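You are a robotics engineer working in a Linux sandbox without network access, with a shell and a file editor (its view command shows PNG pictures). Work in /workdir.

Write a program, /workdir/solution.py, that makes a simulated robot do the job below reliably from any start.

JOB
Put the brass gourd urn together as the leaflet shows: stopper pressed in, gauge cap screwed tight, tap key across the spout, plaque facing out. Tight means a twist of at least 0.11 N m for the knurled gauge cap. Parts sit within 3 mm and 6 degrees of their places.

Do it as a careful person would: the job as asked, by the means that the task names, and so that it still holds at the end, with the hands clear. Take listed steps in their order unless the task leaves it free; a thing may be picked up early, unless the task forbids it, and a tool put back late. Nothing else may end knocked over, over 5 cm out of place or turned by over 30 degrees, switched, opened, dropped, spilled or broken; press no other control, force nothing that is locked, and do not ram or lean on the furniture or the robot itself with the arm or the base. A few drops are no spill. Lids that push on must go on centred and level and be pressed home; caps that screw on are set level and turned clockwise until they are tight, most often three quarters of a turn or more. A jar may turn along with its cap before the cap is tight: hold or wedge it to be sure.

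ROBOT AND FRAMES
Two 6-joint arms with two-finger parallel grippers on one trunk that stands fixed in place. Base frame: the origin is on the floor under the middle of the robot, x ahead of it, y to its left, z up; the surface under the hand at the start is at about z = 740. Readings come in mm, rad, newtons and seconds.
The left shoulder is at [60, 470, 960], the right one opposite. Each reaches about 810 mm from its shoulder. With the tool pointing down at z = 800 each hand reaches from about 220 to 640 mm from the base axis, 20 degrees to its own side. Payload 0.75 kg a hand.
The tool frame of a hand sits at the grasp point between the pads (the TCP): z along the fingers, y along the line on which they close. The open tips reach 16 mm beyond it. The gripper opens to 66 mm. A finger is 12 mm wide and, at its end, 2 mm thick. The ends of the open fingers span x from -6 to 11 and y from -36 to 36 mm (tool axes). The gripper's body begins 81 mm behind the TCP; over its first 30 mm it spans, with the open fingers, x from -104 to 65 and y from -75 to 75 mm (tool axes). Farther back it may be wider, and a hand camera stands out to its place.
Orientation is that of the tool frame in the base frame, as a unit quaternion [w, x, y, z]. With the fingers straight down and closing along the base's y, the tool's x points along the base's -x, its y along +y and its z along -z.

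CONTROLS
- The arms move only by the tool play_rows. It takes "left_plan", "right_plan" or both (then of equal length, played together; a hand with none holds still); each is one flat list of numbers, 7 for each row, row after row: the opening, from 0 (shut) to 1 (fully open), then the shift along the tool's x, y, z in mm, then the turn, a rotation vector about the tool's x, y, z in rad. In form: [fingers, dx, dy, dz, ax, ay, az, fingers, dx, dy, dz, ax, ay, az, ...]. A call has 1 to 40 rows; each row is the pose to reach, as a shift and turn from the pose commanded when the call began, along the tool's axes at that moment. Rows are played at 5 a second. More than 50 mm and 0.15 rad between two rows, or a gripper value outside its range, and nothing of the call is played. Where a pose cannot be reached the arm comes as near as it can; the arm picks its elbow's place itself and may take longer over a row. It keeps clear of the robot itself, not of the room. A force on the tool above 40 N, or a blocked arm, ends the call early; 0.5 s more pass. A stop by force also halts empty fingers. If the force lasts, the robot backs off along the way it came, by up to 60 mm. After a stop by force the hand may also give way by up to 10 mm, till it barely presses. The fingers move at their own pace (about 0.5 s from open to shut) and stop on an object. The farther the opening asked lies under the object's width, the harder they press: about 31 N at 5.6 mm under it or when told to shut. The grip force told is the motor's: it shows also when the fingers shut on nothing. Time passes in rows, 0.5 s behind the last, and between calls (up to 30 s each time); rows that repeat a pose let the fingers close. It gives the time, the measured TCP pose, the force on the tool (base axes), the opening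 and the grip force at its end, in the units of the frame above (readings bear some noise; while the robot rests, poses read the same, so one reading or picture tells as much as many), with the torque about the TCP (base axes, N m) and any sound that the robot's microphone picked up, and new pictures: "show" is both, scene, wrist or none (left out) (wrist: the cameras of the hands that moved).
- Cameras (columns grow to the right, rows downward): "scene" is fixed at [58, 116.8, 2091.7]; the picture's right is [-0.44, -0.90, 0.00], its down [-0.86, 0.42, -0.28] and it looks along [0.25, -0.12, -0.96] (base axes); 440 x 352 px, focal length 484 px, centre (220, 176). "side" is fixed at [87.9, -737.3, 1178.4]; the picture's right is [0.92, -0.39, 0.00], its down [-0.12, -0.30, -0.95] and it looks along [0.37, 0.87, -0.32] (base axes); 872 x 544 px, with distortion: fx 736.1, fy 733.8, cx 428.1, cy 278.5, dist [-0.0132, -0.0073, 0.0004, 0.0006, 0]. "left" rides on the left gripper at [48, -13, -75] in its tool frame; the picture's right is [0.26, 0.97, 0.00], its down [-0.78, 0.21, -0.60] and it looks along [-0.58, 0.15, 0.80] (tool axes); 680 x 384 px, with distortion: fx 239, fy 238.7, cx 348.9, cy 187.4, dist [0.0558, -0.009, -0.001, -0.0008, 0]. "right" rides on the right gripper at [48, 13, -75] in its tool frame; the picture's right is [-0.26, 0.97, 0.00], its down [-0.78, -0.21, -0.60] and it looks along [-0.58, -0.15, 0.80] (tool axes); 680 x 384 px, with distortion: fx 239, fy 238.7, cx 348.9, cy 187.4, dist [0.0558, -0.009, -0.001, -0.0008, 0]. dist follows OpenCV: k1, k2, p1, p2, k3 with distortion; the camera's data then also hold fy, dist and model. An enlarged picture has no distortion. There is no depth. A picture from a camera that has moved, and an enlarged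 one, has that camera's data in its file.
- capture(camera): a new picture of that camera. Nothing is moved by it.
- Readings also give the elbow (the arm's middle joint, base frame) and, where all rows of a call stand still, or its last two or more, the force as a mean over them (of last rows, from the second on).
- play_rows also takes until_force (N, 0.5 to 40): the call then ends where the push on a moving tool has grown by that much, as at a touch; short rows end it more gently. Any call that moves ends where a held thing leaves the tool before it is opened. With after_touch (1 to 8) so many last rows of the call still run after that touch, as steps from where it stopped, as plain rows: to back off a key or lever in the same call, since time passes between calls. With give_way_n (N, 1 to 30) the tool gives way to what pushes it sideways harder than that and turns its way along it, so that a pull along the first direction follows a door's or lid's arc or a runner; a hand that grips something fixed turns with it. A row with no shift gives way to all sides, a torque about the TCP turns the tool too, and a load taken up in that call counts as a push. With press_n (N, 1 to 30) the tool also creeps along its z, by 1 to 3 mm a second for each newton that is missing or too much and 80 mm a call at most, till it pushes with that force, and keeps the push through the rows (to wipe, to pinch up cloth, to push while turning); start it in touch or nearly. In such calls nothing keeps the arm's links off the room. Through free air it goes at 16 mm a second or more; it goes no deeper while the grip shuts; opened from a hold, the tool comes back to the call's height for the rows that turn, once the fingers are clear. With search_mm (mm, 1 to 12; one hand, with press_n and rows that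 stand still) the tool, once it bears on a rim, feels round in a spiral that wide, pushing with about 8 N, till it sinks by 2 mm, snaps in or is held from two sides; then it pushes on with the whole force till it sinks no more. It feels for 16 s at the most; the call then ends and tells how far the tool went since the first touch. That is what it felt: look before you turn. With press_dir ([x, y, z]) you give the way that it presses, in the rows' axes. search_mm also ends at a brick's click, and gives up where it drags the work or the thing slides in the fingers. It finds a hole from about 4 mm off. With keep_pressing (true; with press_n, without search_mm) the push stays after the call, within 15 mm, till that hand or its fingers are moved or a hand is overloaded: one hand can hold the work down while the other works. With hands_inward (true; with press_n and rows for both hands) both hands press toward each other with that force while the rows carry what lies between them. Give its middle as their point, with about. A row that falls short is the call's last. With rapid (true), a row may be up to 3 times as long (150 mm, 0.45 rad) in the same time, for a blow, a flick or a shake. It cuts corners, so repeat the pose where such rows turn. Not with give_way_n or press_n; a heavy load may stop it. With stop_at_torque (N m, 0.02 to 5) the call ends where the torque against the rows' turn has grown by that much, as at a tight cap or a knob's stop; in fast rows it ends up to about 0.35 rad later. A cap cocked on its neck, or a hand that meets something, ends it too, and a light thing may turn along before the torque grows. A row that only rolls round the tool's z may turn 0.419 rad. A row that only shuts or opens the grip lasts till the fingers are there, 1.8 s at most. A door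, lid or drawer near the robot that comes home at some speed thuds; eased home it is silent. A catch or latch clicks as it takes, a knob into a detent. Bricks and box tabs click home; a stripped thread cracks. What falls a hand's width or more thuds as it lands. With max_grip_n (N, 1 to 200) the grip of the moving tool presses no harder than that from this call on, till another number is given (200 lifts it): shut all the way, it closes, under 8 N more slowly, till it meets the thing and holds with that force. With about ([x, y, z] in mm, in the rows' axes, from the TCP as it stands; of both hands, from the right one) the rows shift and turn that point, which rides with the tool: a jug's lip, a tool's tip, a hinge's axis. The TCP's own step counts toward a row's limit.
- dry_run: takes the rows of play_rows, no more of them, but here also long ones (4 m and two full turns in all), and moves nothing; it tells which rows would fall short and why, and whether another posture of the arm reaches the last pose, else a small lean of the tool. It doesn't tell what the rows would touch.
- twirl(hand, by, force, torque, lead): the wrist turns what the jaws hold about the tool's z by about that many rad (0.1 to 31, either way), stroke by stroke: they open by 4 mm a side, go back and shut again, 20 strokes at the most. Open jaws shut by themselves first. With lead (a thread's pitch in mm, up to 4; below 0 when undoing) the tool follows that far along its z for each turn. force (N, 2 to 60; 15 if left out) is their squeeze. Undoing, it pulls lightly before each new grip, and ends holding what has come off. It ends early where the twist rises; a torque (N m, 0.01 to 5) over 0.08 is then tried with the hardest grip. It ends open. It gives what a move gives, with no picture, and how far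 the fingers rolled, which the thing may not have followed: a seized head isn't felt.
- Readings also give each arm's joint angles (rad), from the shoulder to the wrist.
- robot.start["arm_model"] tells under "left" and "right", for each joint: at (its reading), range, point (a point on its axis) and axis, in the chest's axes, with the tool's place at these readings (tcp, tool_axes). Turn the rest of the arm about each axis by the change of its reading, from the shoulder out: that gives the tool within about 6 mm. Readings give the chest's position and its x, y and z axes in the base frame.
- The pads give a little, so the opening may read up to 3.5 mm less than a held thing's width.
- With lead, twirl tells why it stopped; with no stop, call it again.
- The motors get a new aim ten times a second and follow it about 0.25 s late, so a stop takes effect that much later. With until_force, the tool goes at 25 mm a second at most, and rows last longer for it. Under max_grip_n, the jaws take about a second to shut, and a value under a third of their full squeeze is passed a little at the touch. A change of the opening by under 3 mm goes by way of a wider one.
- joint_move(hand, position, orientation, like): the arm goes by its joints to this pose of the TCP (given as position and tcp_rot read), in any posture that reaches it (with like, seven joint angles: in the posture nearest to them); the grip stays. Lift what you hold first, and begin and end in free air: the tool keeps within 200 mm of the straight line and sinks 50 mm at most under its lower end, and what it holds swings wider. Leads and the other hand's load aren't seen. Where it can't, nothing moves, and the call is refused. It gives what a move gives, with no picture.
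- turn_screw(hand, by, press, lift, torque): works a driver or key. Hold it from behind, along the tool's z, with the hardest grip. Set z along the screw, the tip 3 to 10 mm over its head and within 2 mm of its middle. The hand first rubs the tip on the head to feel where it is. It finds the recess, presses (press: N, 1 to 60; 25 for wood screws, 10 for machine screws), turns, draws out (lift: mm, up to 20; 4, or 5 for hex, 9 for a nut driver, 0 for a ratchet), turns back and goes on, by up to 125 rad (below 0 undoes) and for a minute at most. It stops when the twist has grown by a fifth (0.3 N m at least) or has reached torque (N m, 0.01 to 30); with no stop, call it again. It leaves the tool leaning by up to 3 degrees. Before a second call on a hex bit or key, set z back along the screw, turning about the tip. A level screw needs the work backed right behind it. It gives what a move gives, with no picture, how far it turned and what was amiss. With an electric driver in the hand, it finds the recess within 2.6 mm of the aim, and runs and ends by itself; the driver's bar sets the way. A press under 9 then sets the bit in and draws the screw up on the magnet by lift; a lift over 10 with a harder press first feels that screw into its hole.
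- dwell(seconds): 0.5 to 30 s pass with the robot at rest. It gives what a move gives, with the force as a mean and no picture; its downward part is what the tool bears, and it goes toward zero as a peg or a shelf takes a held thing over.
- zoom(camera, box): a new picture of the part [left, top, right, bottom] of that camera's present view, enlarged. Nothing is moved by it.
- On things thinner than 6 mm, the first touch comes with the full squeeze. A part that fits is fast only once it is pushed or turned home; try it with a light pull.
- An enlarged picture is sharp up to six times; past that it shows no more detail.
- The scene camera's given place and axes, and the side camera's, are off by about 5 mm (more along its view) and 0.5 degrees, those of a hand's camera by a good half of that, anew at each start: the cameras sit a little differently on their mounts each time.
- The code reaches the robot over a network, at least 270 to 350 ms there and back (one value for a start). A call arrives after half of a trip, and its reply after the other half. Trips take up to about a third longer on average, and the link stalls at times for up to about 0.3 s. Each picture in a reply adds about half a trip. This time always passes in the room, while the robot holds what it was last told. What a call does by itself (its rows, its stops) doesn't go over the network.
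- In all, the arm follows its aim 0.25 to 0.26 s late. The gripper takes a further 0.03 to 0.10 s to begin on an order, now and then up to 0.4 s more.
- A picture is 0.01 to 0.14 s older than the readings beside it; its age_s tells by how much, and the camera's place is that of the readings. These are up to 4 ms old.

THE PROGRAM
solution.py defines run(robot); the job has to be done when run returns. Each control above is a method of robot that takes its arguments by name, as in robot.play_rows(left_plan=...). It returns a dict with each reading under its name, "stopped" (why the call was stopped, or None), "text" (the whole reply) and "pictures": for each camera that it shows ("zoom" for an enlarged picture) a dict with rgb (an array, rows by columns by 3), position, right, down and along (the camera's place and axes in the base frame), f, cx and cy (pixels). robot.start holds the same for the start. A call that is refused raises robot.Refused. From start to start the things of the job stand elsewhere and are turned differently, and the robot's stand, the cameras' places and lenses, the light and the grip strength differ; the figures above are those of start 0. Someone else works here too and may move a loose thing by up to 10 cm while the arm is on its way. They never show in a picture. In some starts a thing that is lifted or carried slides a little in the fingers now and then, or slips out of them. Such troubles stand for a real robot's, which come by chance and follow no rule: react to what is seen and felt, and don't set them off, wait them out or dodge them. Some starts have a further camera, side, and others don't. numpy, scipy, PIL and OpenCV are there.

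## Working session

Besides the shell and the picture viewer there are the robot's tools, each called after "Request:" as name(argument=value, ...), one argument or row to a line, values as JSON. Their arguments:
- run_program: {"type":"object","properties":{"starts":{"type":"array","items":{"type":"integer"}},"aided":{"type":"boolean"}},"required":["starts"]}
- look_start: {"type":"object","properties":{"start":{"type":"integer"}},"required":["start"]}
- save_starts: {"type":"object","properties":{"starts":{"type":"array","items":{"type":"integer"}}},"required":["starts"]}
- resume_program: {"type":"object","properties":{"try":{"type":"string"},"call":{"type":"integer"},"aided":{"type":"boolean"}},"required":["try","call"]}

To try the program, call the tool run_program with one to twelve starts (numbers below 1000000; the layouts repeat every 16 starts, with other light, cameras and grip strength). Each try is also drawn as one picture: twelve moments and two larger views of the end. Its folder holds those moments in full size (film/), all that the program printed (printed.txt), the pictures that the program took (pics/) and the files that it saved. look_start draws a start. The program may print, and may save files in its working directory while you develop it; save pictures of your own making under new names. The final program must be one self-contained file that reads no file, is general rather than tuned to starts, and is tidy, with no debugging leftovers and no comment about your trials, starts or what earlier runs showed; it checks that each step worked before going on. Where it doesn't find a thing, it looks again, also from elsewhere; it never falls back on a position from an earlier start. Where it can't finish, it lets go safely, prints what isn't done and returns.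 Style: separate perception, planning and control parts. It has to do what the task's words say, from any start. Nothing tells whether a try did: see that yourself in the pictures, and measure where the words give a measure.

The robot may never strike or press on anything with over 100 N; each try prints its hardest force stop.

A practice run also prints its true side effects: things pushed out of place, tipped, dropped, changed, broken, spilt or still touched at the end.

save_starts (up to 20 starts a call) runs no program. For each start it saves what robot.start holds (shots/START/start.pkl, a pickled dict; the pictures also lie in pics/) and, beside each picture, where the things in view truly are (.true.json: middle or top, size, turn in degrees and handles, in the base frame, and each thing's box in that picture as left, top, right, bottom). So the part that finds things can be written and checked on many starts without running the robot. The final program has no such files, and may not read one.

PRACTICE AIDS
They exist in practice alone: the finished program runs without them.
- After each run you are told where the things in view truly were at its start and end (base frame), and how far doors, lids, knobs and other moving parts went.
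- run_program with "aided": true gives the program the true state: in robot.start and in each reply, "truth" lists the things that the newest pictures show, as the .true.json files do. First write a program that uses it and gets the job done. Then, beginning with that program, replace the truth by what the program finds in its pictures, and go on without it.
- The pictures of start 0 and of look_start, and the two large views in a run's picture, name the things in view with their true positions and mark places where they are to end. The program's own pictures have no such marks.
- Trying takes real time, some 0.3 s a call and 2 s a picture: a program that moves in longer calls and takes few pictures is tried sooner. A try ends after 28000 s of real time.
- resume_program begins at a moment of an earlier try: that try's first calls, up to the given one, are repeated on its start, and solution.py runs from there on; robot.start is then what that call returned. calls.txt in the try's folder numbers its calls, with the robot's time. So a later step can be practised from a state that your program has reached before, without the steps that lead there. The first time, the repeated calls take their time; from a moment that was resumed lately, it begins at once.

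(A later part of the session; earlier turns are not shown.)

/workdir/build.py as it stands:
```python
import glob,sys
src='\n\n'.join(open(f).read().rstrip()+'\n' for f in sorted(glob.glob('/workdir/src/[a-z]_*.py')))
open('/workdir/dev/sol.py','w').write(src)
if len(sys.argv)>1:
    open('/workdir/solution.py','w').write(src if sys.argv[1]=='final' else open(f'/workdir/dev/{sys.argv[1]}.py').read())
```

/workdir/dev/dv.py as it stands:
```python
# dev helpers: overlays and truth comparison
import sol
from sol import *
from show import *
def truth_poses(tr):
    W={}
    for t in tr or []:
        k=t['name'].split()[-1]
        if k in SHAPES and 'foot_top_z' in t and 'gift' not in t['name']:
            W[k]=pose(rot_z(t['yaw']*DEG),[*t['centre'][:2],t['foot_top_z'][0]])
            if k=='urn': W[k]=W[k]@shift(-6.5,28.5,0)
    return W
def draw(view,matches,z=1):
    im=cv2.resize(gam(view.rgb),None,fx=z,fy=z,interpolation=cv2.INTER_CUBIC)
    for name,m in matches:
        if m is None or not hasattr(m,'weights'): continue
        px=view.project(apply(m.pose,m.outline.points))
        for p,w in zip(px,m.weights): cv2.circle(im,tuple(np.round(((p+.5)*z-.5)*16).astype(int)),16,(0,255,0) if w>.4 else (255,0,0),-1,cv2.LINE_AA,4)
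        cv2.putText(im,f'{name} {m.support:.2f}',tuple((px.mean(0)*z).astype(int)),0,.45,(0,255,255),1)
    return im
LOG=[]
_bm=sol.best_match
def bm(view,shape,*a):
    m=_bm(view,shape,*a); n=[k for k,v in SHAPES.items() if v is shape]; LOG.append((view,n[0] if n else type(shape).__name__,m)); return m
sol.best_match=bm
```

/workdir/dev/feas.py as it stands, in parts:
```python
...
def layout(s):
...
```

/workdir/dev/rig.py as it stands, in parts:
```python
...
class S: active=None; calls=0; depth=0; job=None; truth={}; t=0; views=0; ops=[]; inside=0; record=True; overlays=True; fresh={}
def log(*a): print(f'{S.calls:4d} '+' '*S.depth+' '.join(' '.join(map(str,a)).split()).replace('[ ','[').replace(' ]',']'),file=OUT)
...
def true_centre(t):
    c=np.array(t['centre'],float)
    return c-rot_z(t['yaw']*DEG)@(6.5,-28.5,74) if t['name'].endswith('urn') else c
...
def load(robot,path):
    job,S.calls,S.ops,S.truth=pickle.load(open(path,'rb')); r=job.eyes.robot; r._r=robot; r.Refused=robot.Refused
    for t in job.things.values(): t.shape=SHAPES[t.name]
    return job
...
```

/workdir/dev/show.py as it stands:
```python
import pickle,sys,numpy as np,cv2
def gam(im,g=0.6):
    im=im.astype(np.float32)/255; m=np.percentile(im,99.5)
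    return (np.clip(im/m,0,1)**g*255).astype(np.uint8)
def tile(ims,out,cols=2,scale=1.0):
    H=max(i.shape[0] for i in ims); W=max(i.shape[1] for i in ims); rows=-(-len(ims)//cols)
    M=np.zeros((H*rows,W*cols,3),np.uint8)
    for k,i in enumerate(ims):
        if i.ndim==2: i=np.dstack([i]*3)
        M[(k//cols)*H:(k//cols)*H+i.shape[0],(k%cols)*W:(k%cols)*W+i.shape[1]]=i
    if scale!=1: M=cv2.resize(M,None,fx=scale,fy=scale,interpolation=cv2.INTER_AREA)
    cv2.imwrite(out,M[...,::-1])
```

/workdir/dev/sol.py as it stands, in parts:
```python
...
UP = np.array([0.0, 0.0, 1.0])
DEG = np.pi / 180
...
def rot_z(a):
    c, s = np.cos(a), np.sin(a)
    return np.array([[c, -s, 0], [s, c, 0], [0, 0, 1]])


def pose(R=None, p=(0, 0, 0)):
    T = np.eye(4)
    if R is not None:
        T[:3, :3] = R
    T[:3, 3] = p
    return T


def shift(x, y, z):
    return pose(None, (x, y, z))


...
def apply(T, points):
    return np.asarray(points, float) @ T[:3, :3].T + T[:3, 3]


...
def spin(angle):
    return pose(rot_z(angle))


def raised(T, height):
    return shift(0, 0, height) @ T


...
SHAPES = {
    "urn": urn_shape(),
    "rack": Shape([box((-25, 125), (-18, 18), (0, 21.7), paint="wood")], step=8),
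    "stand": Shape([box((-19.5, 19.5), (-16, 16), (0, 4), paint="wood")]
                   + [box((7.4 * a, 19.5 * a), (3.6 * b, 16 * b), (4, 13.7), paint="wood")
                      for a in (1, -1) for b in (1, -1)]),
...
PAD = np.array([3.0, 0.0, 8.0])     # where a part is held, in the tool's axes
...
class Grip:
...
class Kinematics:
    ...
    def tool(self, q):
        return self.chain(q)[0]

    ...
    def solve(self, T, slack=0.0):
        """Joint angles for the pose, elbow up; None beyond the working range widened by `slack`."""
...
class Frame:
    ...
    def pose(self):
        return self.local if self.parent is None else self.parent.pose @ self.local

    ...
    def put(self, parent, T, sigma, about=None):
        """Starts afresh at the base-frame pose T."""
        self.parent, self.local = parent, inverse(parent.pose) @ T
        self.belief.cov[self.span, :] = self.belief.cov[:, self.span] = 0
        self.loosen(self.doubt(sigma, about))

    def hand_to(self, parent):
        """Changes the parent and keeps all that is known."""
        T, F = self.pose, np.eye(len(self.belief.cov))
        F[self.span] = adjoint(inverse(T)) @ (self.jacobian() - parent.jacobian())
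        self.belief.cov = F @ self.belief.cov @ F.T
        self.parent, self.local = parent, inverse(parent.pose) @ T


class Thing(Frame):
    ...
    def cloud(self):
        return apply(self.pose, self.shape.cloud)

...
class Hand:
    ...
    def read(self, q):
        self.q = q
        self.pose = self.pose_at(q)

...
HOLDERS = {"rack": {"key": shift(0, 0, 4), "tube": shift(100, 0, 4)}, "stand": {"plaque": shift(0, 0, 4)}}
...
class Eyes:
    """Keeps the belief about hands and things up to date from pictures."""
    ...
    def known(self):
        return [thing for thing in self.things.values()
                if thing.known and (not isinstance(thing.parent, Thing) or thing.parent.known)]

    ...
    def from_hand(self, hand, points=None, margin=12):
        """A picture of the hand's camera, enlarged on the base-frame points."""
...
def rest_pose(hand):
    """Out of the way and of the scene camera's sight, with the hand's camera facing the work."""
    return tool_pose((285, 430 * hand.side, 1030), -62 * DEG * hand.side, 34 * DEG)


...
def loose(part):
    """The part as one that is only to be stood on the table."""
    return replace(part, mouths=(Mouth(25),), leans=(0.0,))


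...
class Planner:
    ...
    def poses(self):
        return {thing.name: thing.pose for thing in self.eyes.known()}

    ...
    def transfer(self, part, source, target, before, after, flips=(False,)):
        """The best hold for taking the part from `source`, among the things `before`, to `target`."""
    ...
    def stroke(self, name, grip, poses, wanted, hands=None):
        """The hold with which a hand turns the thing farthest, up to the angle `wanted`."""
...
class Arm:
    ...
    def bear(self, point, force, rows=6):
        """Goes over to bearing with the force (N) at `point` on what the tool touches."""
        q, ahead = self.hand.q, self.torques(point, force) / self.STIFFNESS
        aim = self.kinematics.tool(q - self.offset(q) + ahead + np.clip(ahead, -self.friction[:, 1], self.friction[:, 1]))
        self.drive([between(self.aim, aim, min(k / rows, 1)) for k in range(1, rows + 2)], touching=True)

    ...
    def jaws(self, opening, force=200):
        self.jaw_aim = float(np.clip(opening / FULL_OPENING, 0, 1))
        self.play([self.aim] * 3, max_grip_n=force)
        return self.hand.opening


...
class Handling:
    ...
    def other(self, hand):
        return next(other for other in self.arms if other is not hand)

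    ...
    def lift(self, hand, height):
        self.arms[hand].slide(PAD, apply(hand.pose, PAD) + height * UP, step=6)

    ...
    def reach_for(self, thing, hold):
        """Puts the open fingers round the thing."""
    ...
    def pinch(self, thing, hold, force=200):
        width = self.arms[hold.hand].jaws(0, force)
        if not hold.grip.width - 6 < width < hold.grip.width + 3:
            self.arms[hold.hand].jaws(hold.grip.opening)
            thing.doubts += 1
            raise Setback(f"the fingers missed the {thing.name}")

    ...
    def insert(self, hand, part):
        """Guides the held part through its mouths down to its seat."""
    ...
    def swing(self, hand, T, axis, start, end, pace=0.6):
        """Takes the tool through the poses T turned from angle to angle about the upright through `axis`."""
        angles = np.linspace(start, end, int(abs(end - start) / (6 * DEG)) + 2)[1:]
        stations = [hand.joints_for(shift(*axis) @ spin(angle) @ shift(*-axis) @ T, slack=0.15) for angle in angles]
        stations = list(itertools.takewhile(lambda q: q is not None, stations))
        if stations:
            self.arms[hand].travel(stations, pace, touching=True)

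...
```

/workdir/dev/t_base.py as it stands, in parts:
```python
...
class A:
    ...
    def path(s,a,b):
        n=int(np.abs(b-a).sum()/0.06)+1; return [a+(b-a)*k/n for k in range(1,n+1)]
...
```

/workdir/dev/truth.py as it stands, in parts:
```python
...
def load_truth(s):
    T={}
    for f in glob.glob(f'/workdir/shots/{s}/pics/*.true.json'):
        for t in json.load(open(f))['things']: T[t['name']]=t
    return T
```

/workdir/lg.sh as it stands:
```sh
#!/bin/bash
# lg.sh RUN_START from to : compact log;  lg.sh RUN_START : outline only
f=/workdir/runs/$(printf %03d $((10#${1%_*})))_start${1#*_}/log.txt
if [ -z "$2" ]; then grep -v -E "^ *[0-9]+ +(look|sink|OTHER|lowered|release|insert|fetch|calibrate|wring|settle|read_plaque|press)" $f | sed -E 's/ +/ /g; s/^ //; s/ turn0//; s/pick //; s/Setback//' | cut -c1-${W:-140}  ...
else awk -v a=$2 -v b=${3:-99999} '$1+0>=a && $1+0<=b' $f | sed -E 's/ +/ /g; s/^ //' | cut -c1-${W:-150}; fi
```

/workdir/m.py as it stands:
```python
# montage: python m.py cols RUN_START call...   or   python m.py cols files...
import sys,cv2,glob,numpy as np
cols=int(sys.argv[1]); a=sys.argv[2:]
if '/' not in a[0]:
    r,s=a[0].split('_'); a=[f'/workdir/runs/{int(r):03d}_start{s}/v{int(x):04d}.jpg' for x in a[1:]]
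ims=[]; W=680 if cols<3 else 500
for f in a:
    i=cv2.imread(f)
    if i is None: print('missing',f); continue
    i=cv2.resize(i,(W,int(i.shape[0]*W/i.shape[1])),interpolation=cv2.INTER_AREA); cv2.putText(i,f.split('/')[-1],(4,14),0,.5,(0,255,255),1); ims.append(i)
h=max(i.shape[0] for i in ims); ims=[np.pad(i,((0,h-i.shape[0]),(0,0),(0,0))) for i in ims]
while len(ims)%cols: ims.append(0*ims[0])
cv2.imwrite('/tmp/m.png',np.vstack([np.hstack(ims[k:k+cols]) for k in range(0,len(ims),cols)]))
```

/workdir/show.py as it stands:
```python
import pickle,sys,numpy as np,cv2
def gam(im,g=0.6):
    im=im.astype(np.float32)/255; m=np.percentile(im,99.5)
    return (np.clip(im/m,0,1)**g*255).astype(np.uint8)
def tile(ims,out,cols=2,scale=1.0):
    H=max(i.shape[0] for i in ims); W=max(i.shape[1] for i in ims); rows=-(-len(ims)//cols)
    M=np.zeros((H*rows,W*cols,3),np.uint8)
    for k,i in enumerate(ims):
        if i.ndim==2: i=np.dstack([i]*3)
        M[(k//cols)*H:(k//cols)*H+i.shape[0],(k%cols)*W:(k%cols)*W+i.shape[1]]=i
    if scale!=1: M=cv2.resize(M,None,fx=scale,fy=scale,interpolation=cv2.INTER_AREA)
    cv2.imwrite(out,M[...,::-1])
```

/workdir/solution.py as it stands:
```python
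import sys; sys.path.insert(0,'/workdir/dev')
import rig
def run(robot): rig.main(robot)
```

```bash
cd /workdir && ./lg.sh 37_4 29 49 | cut -c1-120; ./lg.sh 37_4 325 343 | cut -c1-170; python m.py 3 37_4 46 47 336 339 340 341 2>&1; grep -h wring runs/037_start{0,5,7}/log.txt | sed -E 's/ +/ /g; s/^ [0-9]+ wring //' | paste -s -d'|'
```

```text
29 look Jaws.84 urn.75 stem.82 dome.85 basket.72 stand.76 dH1.4
29 urn_turn 25
29 turn_urn 0.43
33 look urn.75 rack.73 dome.69 stopper.73 dH1.6
34 OTHER urn.66 stem.90 cap.94 dH3.3
38 look urn.73 rack.66 dome.74 dH0.2
41 look urn.72 rack.68 dome.73 dH0.4
45 release left
48 look urn.66 dome.79 cap.91 dH0.8
49 OTHER urn.43 stem.86 cap.95 dH0.4
49 fetch stem
49 pick stem left q0.97 tilt32 turn0
325 look urn.38 rack.92 key.89 dH0.1
331 look urn.29 rack1.00 key.86 dH0.5 in[1 0 0] t28/1
332 OTHER urn.11 rack.83 key.73 dH0.1 in[1 0 0] t28/1
332 insert right key
334 look urn.35 key.85 dH0.0 seat[-0.2 0.2 44.2][0 0 0] in[1 0 0] t28/1 e[0.8 1.9 -0.4]
335 OTHER urn.36 rack.85 dome.53 key- dH0.0 seat[-0.2 0.2 44.2][0 0 0] in[1 0 0] t28/1 e[0.8 1.9 -0.4]
336 look urn.42 dome.75 key.82 dH1.9 seat[0.7 -2. 44.1][-1 0 0] in[1 0 0] t28/1 e[-0.4 0.1 -0.5]
339 look urn.28 key.86 dH0.0 seat[-0.1 0.9 27.4][-1 0 -1] in[1 0 0] t28/1 e[-0.4 -0.4 -0.2]
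340 OTHER urn.29 rack.87 dome.49 key- dH0.0 seat[-0.1 0.9 27.4][-1 0 -1] in[1 0 0] t28/1 e[-0.4 -0.4 -0.2]
341 look urn.39 dome.75 key.86 dH0.2 seat[-0.3 1.2 27.5][-1 0 -1] in[1 0 0] t28/1 e[-0.2 -0.1 -0.1]
341 !! Setback('the urn is not where it should be')
341 free_hands
[ WARN:0@0.015] global loadsave.cpp:275 findDecoder imread_('/workdir/runs/037_start4/v0046.jpg'): can't open/read file: check file path/integrity
[ WARN:0@0.015] global loadsave.cpp:275 findDecoder imread_('/workdir/runs/037_start4/v0047.jpg'): can't open/read file: check file path/integrity
missing /workdir/runs/037_start4/v0046.jpg
missing /workdir/runs/037_start4/v0047.jpg
-2 -120 h4.7 true246|20 -120 h4.3 true128|15 -120 h3.9 true3|9 -120 h3.4 true248|1 -120 h3.0 true129|16 -120 h2.8 true8|4 -120 h2.4 true249|5 -120 h2.0 true129|14 -120 h1.6 true9|43 -60 h1.3 true359|51 -60 h0.3 true358|41 -40 h0.2 true359|-13 -100 h4.8 true59|-9 -100 h4.6 true313|-4 -100 h4.3 true206|-11 -100 h3.8 true98|-13 -100 h3.5 true351|1 -100 h3.1 true241|-3 -100 h2.6 true135|-15 -100 h2.1 true33|-10 -100 h1.7 true292|6 -100 h1.3 true201|22 -100 h1.0 true155|23 -100 h0.8 true156|33 -40 h0.5 true155|27 -100 h0.5 true155|-3 -100 h4.8 true168|1 -100 h4.5 true66|2 -100 h4.2 true325|1 -100 h3.9 true227|0 -100 h3.5 true130|-2 -100 h3.1 true29|0 -100 h2.7 true289|-4 -100 h2.1 true191|-3 -100 h1.7 true94|3 -100 h1.3 true352|8 -100 h1.0 true269|36 -100 h0.6 true269|48 -40 h0.3 true268|38 -40 h0.3 true268
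```

```bash
cd /workdir && python m.py 2 37_4 41 48 49 339; python - <<'F'
import pickle,sys
sys.path.insert(0,'dev')
from sol import *
np.set_printoptions(suppress=True,precision=1)
for run,a,b in(('037_start4',38,49),('037_start0',40,47),('037_start0',72,80)):
  start,ops=pickle.load(open(f'runs/{run}/ops.pkl','rb'))
  for o in ops:
    if o[0]=='take' and a<=o[1]<=b:
        T=Kinematics((60,470 if o[2]=='left' else -470,960)).tool(o[3]); print(o[1],o[2][0],apply(T,PAD),o[4],f'{np.arctan2(T[1,2],T[0,2])/DEG:.0f} {np.arccos(-T[2,2])/DEG:.0f}',end=' | ')
    if o[0]=='pic' and a-3<=o[1]<=b+3 and 'urn' in o[5]: print(o[1],'urn',o[5]['urn']['centre'],o[5]['urn']['yaw'],end=' | ')
  print()
F
```

```text
38 urn [436.0, 19.0, 814.0] -90.0 | 39 l [463.6  26.4 895.6] 65.9 -92 24 | 40 l [463.   26.9 881. ] 65.9 -90 24 | 41 urn [436.0, 19.0, 814.0] -90.0 | 42 l [463.6  26.2 882.9] 65.9 -90 24 | 43 l [463.8  25.5 881.4] 65.9 -90 24 | 44 l [462.6  25.3 881.4] 60.1 -91 24 | 45 l [465.7  22.4 886.4] 58.9 -61 25 | 46 l [463.4  24.7 884.1] 65.9 -62 24 | 47 l [464.7  26.5 900.1] 65.9 -63 24 | 48 urn [436.0, 20.0, 814.0] -87.0 | 49 urn [436.0, 20.0, 814.0] -87.0 | 52 urn [436.0, 20.0, 814.0] -87.0 | 
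40 urn [478.0, 39.0, 814.0] 176.0 | 41 l [482.3   7.  888.7] 65.9 -99 38 | 42 urn [478.0, 39.0, 814.0] 176.0 | 43 l [481.3   7.  888.5] 60.8 -99 38 | 44 l [485.4   7.4 899.3] 0.0 -47 41 | 45 l [485.8   7.9 899.3] 0.0 -47 41 | 46 l [487.5   8.8 902.3] 65.9 -46 41 | 47 r [ 281.6 -422.5 1035. ] 65.9 62 37 | 50 urn [475.0, 50.0, 814.0] -172.0 | 
72 l [484.5  18.6 907.7] 65.9 -88 29 | 73 l [484.9  18.4 907.2] 65.9 -88 29 | 74 l [483.5  18.9 887.5] 65.9 -87 29 | 75 urn [475.0, 50.0, 814.0] -172.0 | 76 l [483.8  18.9 887.6] 61.2 -87 29 | 77 l [489.7  22.  891.3] 0.0 -27 30 | 78 l [490.2  22.5 891.3] 0.0 -27 30 | 79 l [489.3  27.  889.2] 40.3 -27 29 | 80 r [ 281.7 -422.6 1035. ] 65.9 62 37 | 83 urn [466.0, 61.0, 814.0] -163.0 | 
```

View /tmp/m.png

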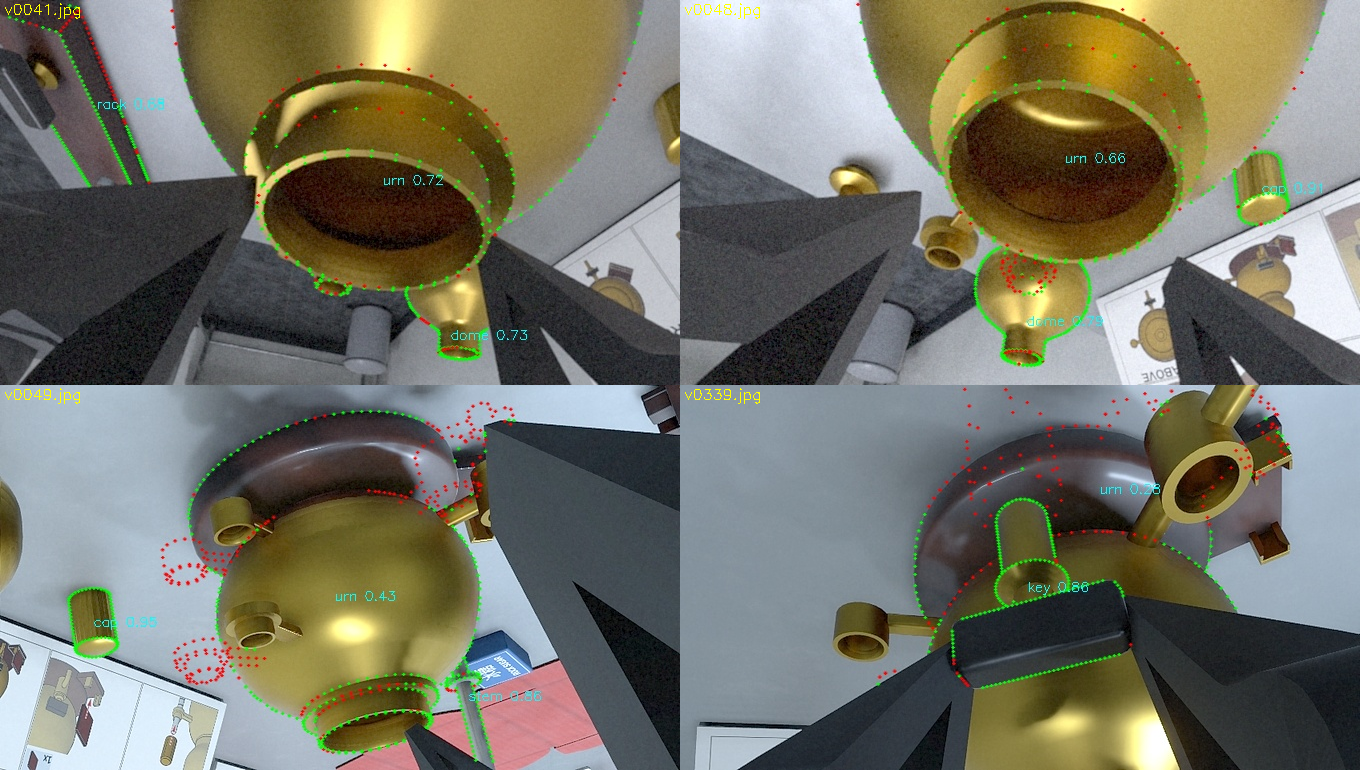

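```bash
cd /workdir && cat dev/t_turn.py; cat runs/017_*/printed.txt | cut -c1-170 | head -30; python - <<'F'
import json,glob
for t in json.load(open(glob.glob('/workdir/shots/0/pics/*scene.true.json')[0])):
    if 'urn' in t['name'] or 'plaque' in t['name']: print(t)
F
```

```text
import sys; sys.path.insert(0,'/workdir/dev')
from sol import *
import pickle
def run(robot):
    B=Belief(); np.set_printoptions(suppress=True,precision=1,linewidth=200)
    u=[t for t in robot.start['truth'] if t['name'].endswith('urn')][0]
    U=pose(rot_z(u['yaw']*DEG),[*u['centre'][:2],740])@shift(-6.5,28.5,0)
    h=Hand(B,'right',Kinematics((60,-470,960)),joint_readings(robot.start,'right')); a=Arm(robot,h); K=h.kinematics
    l=Hand(B,'left',Kinematics((60,470,960)),joint_readings(robot.start,'left')); b=Arm(robot,l)
    b.travel([l.kinematics.solve(raised(l.pose,max(0,1060-l.pose[2,3])),.1),l.kinematics.solve(tool_pose((230,400,1130),-0.39,20*DEG))])
    def at(ang,z): return K.solve(tool_pose(apply(U@spin((ang-90)*DEG),(104,0,z))+[0,max(0,-ang)*.55,0],(35+min(ang+40,0)*.6)*DEG,35*DEG),.1)
    a.jaws(0)
    a.travel([K.solve(raised(h.pose,max(0,1060-h.pose[2,3])),.1),at(25,200),at(25,120),at(25,56)])
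    try:
        for ang in range(15,-96,-10):
            a.travel([at(ang,56)],pace=.3)
    except Stopped as e: print(e)
    a.travel([at(ang+8,56),at(ang+8,200)])
Traceback (most recent call last):
  File "solution.py", line 16, in run
    a.travel([at(ang,56)],pace=.3)
    ~~~~~~~~^^^^^^^^^^^^^^^^^^^^^^
  File "/workdir/dev/sol.py", line 764, in travel
    poses = [self.kinematics.tool(start + (goal - start) * s) for s in steps]
                                           ~~~~~^~~~~~~
TypeError: unsupported operand type(s) for -: 'NoneType' and 'float'Traceback (most recent call last):
  File "<stdin>", line 3, in <module>
TypeError: string indices must be integers, not 'str'
```

```bash
cd /workdir && cat > dev/t_turn.py <<'F'
import sys; sys.path.insert(0,'/workdir/dev')
import rig
from rig import *
def run(robot):
    job=load(robot,'/workdir/runs/037_start0/state_30.pkl'); urn=job.urn
    grip=Grip(146,60)
    hold=job.planner.stroke('urn',grip,job.planner.poses(),100*DEG); hand=hold.hand; arm=job.arms[hand]
    job.reach_for(urn,hold); job.pinch(urn,hold)
    def show(tag):
        job.eyes.from_hand(job.other(hand),urn.cloud()); t=S.truth['urn']; T=hand.pose
        log(tag,apply(T,PAD),hand.opening,f'b{np.arctan2(T[1,2],T[0,2])/DEG:.0f} t{np.arccos(-T[2,2])/DEG:.0f}','F',np.round(arm.reply[hand.name+'_ft_force']),'urn',true_centre(t),t['yaw'])
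    show('pinched'); T0=hand.pose.copy(); axis=urn.pose[:3,3]; a=0
    for f in (3,5,7,9):
        hand.load=f/9.81
        job.swing(hand,raised(T0,0),axis,a,a+20*DEG); a+=20*DEG; show(f'load{f}')
    hand.load=0; arm.bear(PAD,-0.5*UP); arm.jaws(66); job.lift(hand,30); show('end')
F
python build.py t_turn
```

```text
(no output)
```

Request:
resume_program(
  try="037_start0",
  call=30,
  aided=true,
)

```text
start 0: the program crashed; ended at 98 s after 26 calls; force stops 0; side effects: ur body is still touched; picture: runs/038_start0/film.png
truly, at the start (base frame, mm): brass gourd urn middle [478.0, 39.0, 814.0], turned 176.0 degrees; riser stem middle [555.0, 247.0, 822.0], turned 122.0 degrees; herb basket middle [420.0, 219.0, 767.0], turned 10.0 degrees; spreader disc middle [318.0, 227.0, 748.0], turned 139.0 degrees; brass dome middle [481.0, -155.0, 792.0], turned -34.0 degrees; tap key middle [284.0, -75.0, 767.0], turned -90.0 degrees; sight tube middle [284.0, -175.0, 789.0], turned 90.0 degrees; red tea plaque middle [284.0, 110.0, 766.0], turned -90.0 degrees; brass stopper middle [371.0, -169.0, 759.0], turned 67.0 degrees; knurled gauge cap middle [316.0, -16.0, 758.0], turned 158.0 degrees; yellow packet middle [324.0, 355.0, 749.0], turned -86.0 degrees; green packet middle [409.0, 355.0, 749.0], turned -90.0 degrees; blue packet middle [494.0, 355.0, 749.0], turned -94.0 degrees; gourd urn leaflet middle [731.0, 87.0, 873.0], turned -82.0 degrees; orange tin middle [579.0, 360.0, 749.0], turned -90.0 degrees; red gift box right front ear middle [339.0, 454.0, 741.0], turned to -0.0 degrees (shut 90.0, open 0.0)
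truly, at the end (base frame, mm): brass gourd urn middle [476.0, 42.0, 814.0], turned 180.0 degrees; riser stem middle [555.0, 247.0, 822.0], turned 122.0 degrees; herb basket middle [420.0, 219.0, 767.0], turned 10.0 degrees; spreader disc middle [318.0, 227.0, 748.0], turned 139.0 degrees; brass dome middle [481.0, -155.0, 792.0], turned -34.0 degrees; tap key middle [284.0, -75.0, 767.0], turned -90.0 degrees; sight tube middle [284.0, -175.0, 789.0], turned 90.0 degrees; red tea plaque middle [284.0, 110.0, 766.0], turned -90.0 degrees; brass stopper middle [371.0, -169.0, 759.0], turned 67.0 degrees; knurled gauge cap middle [316.0, -16.0, 758.0], turned 158.0 degrees; gourd urn leaflet middle [731.0, 87.0, 873.0], turned -82.0 degrees; blue packet middle [494.0, 355.0, 749.0], turned -94.0 degrees; green packet middle [409.0, 355.0, 749.0], turned -90.0 degrees; orange tin middle [579.0, 360.0, 749.0], turned -90.0 degrees; yellow packet middle [324.0, 355.0, 749.0], turned -86.0 degrees
truly, parts that move: red gift box right front ear turns from 90 (shut) to 0 (open) degrees: -0 at the start, -0 to -0 on the way, -0 at the end; red gift box inner wall turns from 90 (shut) to 0 (open) degrees: -0 at the start, -0 to -0 on the way, -0 at the end; red gift box right side turns from 90 (shut) to 0 (open) degrees: 0 at the start, 0 to 0 on the way, 0 at the end; red gift box wall top turns from 90 (shut) to 0 (open) degrees: -0 at the start, -0 to -0 on the way, -0 at the end
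Traceback (most recent call last):
  File "solution.py", line 15, in run
    job.swing(hand,raised(T0,0),axis,a,a+20*DEG); a+=20*DEG; show(f'load{f}')
    ~~~~~~~~~^^^^^^^^^^^^^^^^^^^^^^^^^^^^^^^^^^^
  File "/workdir/dev/sol.py", line 2041, in swing
    self.arms[hand].travel(stations, pace, touching=True)
    ~~~~~~~~~~~~~~~~~~~~~~^^^^^^^^^^^^^^^^^^^^^^^^^^^^^^^
  File "/workdir/dev/sol.py", line 1728, in travel
    self.drive(aims + aims[-1:], **options)
    ~~~~~~~~~~^^^^^^^^^^^^^^^^^^^^^^^^^^^^^
  File "/workdir/dev/sol.py", line 1683, in drive
    self.play(rows, **options)
    ~~~~~~~~~^^^^^^^^^^^^^^^^^
  File "/workdir/dev/sol.py", line 1674, in play
    raise Stopped(self.reply["stopped"])
sol.Stopped: stopped in row 10 (left hand): the held thing left the tool; the commanded pose is now the measured one
```

```bash
cd /workdir && cat runs/038_start0/log.txt | cut -c1-150; tail -3 runs/038_start0/printed.txt
```

```text
  34 look urn.82 rack.98 dome.80 dH1.8
  35 OTHER urn.69 stem.87 dome.83 basket.74 dH1.7
  41 look urn.77 rack.98 dH0.1
  46 look urn.77 rack.97 dH0.2
  48 look urn.73 rack.97 dH0.2
  53 pinched [485.7 14.6 887.8] 61.2 b-99 t39 F [9. -5. 1.] urn [482.5 10.1 740.] 176.0
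  55 load3 [488. 11.1 894.7] 59.0 b-78 t40 F [12. -9. -1.] urn [483. 12.4 740.] 179.0
  56 STOPPED stopped in row 10 (left hand): the held thing left the tool; the commanded pose is now the measured one
  File "/workdir/dev/sol.py", line 1674, in play
    raise Stopped(self.reply["stopped"])
sol.Stopped: stopped in row 10 (left hand): the held thing left the tool; the commanded pose is now the measured one
```

```bash
cd /workdir
cat dev/tp1.py dev/truth.py; ls shots | tr '\n' ' '
```

```text
from dv import *
from feas import layout
import time
np.set_printoptions(suppress=True,precision=1,linewidth=200)
def world(s):
    class R: start=pickle.load(open(f'/workdir/shots/{s}/start.pkl','rb'))
    E=Eyes(R); W=layout(s)
    W['leaflet']=shift(W['urn'][0,3]+185,W['urn'][1,3],740)
    for n,T in W.items(): E.things[n].put(E.table,T,np.zeros(6)); E.things[n].known=True
    for h in E.hands.values(): h.read(h.kinematics.solve(rest_pose(h)))
    return E,W
def tag(h,T):
    if not h.hand: return 'NONE'
    G=T@h.grasp; return f"{h.hand.name[0]}{h.quality:.2f}/t{np.arccos(-h.grasp[2,2])/DEG:.0f}/w{h.grip.width}".replace('0.','.')
if __name__=='__main__':
  for s in map(int,sys.argv[1:]):
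    E,W=world(s); P=Planner(E)
    if len(W)<13: print(s,'missing',set(SHAPES)-set(W)); continue
    t=time.time(); w0=P.workability(W['urn'],0); turn=P.urn_turn(); line=f"L{s} yaw {heading(W['urn'])/DEG:.0f} w {w0:.2f} turn {turn/DEG:.0f} {time.time()-t:.0f}s "
    if turn: k=P.stroke('urn',NECK_GRIP,P.poses(),turn); line+=f"{P.in_the_way(turn)} stroke {k.turn/DEG:.0f} "
    W['urn']=W['urn']@spin(turn); t=time.time()
    for n,p in PARTS.items():
        h=P.transfer(p,W[n],raised(W['urn']@p.seat,p.drop),W,W); line+=f"{n[:3]} {tag(h,W[n])} "; W[n]=W['urn']@p.seat
    k=P.stroke('cap',PARTS['cap'].grips[0],W,-150*DEG); print(line,f'arc {k.turn/DEG:.0f} {time.time()-t:.0f}s',flush=True)
import json,glob,pickle,numpy as np
def load_truth(s):
    T={}
    for f in glob.glob(f'/workdir/shots/{s}/pics/*.true.json'):
        for t in json.load(open(f))['things']: T[t['name']]=t
    return T
0 1 10 100 1004 1005 1006 1007 101 102 103 11 12 13 14 15 16 17 18 19 2 3 4 5 50008 50009 50010 50011 6 7 8 9 
```

```bash
cd /workdir/dev && cat > tp1.py <<'F'
from dv import *
from feas import layout
from truth import load_truth
import time
np.set_printoptions(suppress=True,precision=1,linewidth=200)
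def world(s):
    class R: start=pickle.load(open(f'/workdir/shots/{s}/start.pkl','rb'))
    E=Eyes(R); W=layout(s); T=load_truth(s)
    t=T.get('gourd urn leaflet')
    W['leaflet']=pose(rot_z((t['yaw']+90)*DEG),(*t['centre'][:2],740))@shift(-76,0,0) if t else shift(W['stand'][0,3]+380,W['stand'][1,3]-50,740)
    for n,X in W.items(): E.things[n].put(E.table,X,np.zeros(6)); E.things[n].known=True
    for h,st in HOLDERS.items():
        for n in st: E.things[n].hand_to(E.things[h])
    for h in E.hands.values(): h.read(h.kinematics.solve(rest_pose(h)))
    x0,y0=W['stand'][:2,3]
    E.clutter=np.array([(x0+x,y0+y,752) for x in range(20,320,5) for y in range(215,280,5)],float)
    pts=np.vstack([t.cloud() for t in E.known()]); E.ground=pts[pts[:,2]<748,:2]
    return E,W
def tag(h):
    return f"{h.hand.name[0]}{h.quality:.2f}/t{np.arccos(-h.grasp[2,2])/DEG:.0f}".replace('0.','.') if h.hand else 'NONE'
def sketch(W,k=.5,extra=()):
    im=np.full((int(600*k),int(700*k),3),255,np.uint8)
    for n,T in list(W.items())+list(extra):
        p=apply(T,SHAPES[n].cloud); im[np.clip(((800-p[:,0])*k).astype(int),0,im.shape[0]-1),np.clip(((380-p[:,1])*k).astype(int),0,im.shape[1]-1)]=(0,0,0) if W[n] is T else (0,0,255)
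    return im
if __name__=='__main__':
  ims=[]
  for s in range(16):
    E,W=world(s); im=sketch(W,.45); cv2.putText(im,f'L{s}',(3,260),0,.5,(255,0,0)); ims.append(np.pad(im,((1,1),(1,1),(0,0))))
  cv2.imwrite('/tmp/m.png',np.vstack([np.hstack(ims[k:k+4]) for k in range(0,16,4)]))
F
python tp1.py
```

```text
(no output)
```

View /tmp/m.png

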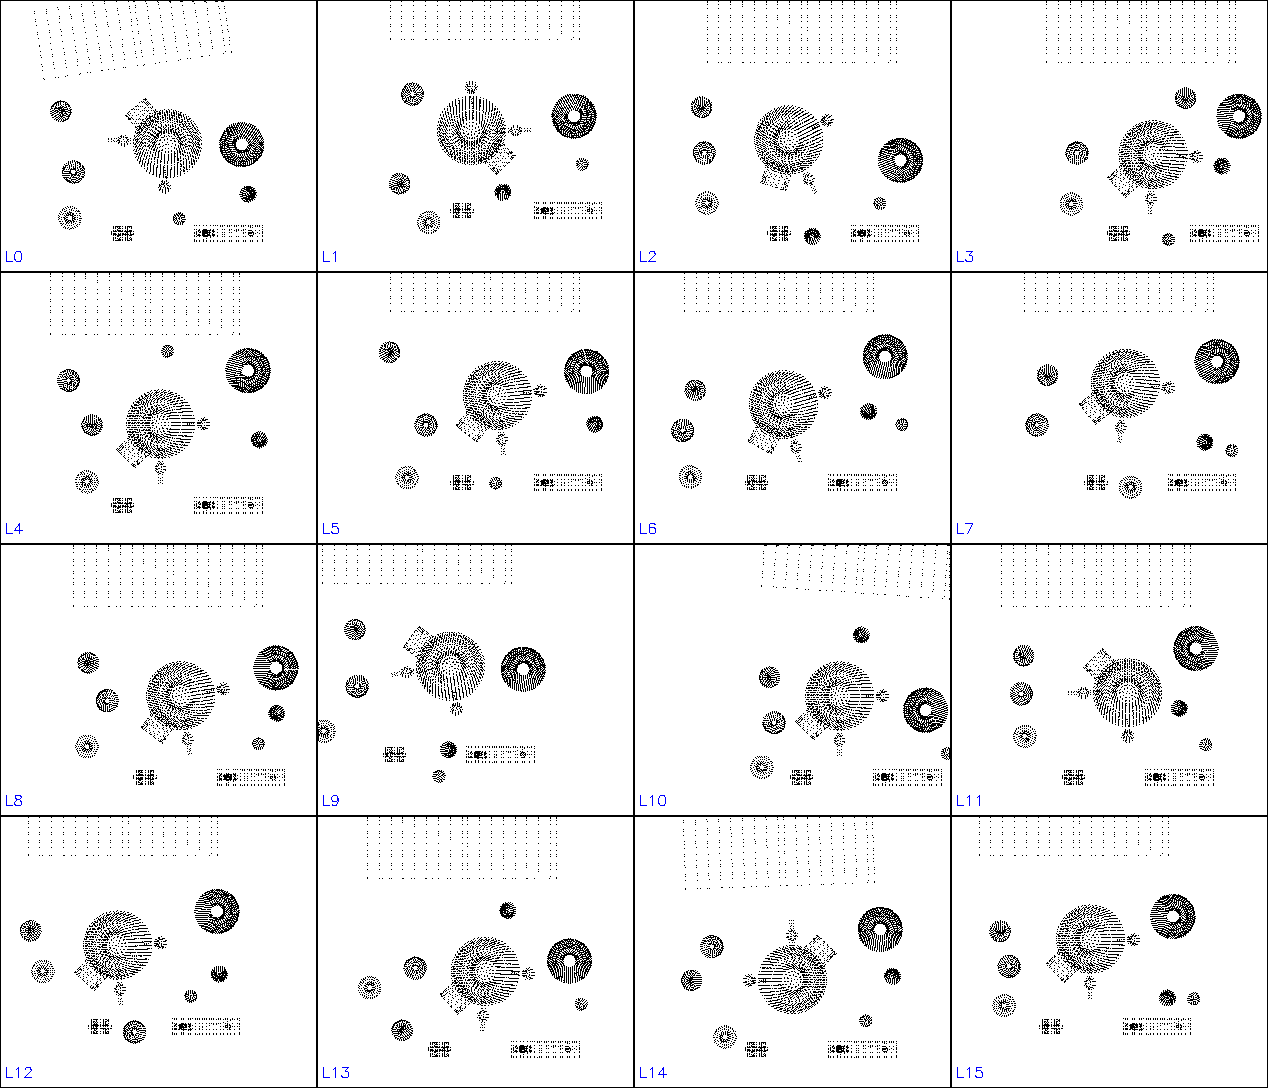

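```bash
cd /workdir/dev && cat > tp2.py <<'F'
from tp1 import *
def detail(P,W,urn):
    poses={**W,'urn':urn}; out=[]
    for part in PARTS.values():
        seat=urn@part.seat
        if part.seat[:2,3].any():
            d=P.transfer(part,W[part.name],seat,{**poses,'urn':W['urn']},poses).quality
            r=P.transfer(part,seat,seat,poses,poses).quality if d<.55 else 0
            out.append(f'{min(int(d*10),9)}' if d>=.8*r else 'abcdefghij'[min(int(r*10),9)])
        poses[part.name]=seat
    return ''.join(out)+f':{abs(P.stroke("cap",PARTS["cap"].grips[0],poses,-90*DEG).turn)/DEG/10:.0f}'
for s in map(int,sys.argv[1:]):
    E,W=world(s); P=Planner(E); t=time.time()
    turns=range(-160,181,20) if s in(0,1,9,11,14) else (-24,-12,0,12,24)
    print(f'L{s}',' '.join(f'{a}={detail(P,W,W["urn"]@spin(a*DEG))}' for a in turns),f'{time.time()-t:.0f}s',flush=True)
F
(python tp2.py 0 1 3 4 8 10 12 > /tmp/a.txt &  python tp2.py 9 11 14 13 15 > /tmp/b.txt; wait); cat /tmp/a.txt /tmp/b.txt
```

```text
L0 -160=9874:0 -140=099j:3 -120=d99j:6 -100=e990:9 -80=2990:9 -60=5990:9 -40=2990:9 -20=7990:9 0=8990:9 20=8990:9 40=7999:9 60=8999:9 80=899f:9 100=9994:9 120=9999:7 140=8999:4 160=988j:1 180=902d:0 15s
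L1 -160=5990:9 -140=5999:9 -120=5999:9 -100=5995:9 -80=9994:8 -60=9999:5 -40=9889:1 -20=9447:0 0=9006:0 20=fih7:0 40=0jj7:3 60=ejj1:6 80=0jj0:9 100=2jj0:9 120=5560:9 140=2880:9 160=5990:9 180=5990:9 15s
L3 -24=9997:9 -12=9995:9 0=9995:9 12=9997:9 24=9999:9 5s
L4 -24=89j6:9 -12=89j4:9 0=99j4:9 12=99j4:9 24=99j8:8 7s
L8 -24=9993:9 -12=9994:9 0=9995:9 12=9999:9 24=8999:7 5s
L10 -24=9997:9 -12=9995:9 0=9996:9 12=9999:9 24=8999:9 4s
L12 -24=8998:8 -12=9996:9 0=9994:8 12=9884:6 24=9787:3 4s
L9 -160=b88j:1 -140=099c:4 -120=0990:8 -100=0990:9 -80=5990:9 -60=5990:9 -40=0990:9 -20=9990:9 0=9990:9 20=9997:9 40=8999:9 60=8998:9 80=9994:9 100=9994:6 120=9779:2 140=9339:0 160=900j:0 180=f4ei:0 12s
L11 -160=98ig:0 -140=09jj:4 -120=f9jj:7 -100=f9j0:9 -80=d9j0:9 -60=e980:9 -40=0990:9 -20=8990:9 0=8990:9 20=8994:9 40=7999:9 60=8999:9 80=9993:9 100=9995:9 120=9999:7 140=8999:4 160=988h:1 180=9333:0 17s
L14 -160=9996:9 -140=8999:6 -120=8999:3 -100=977g:0 -80=9964:2 -60=596h:5 -40=c96j:7 -20=f96g:9 0=5960:9 20=5960:9 40=3980:9 60=8990:9 80=8990:9 100=8997:9 120=7999:9 140=7999:9 160=8994:9 180=9994:9 21s
L13 -24=8996:9 -12=9993:9 0=9994:9 12=9994:9 24=9997:9 5s
L15 -24=8999:9 -12=9997:9 0=9994:8 12=9994:7 24=9997:5 4s
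```

```bash
cd /workdir/dev && cat > tp3.py <<'F'
from tp1 import *
for s in map(int,sys.argv[1:]):
    E,W=world(s); P=Planner(E); poses=dict(W); line=f'L{s} '
    for n,p in PARTS.items():
        seat=W['urn']@p.seat
        d=P.transfer(p,W[n],seat,poses,poses)
        if d.quality<.6 and n not in('key','plaque'):
            line+=f"{n} direct {tag(d)} take {tag(P.transfer(loose(p),W[n],W[n],poses,poses))} now {tag(P.transfer(loose(p),W[n],W[n],W,W))} flipped {tag(P.transfer(loose(p),W[n],W[n],poses,poses,(True,)))} | "
        poses[n]=seat
    print(line,flush=True)
F
python tp3.py 0 1 2 3 4 5 6 7 8 9 10 11 12 13 14 15 | grep direct
```

```text
L1 tube direct NONE take r1.00/t28 now r1.00/t28 flipped r.80/t28 | cap direct NONE take r1.00/t28 now r1.00/t28 flipped r.80/t28 | 
L4 cap direct NONE take NONE now NONE flipped NONE | 
L9 dome direct l.60/t45 take r1.00/t28 now r1.00/t28 flipped r.80/t28 | 
L12 dome direct NONE take r1.00/t28 now r1.00/t28 flipped r.80/t28 | stopper direct r.54/t62 take r1.00/t28 now r1.00/t28 flipped r.80/t28 | 
L13 stopper direct r.38/t53 take r.38/t53 now r.37/t45 flipped r.30/t38 | 
```

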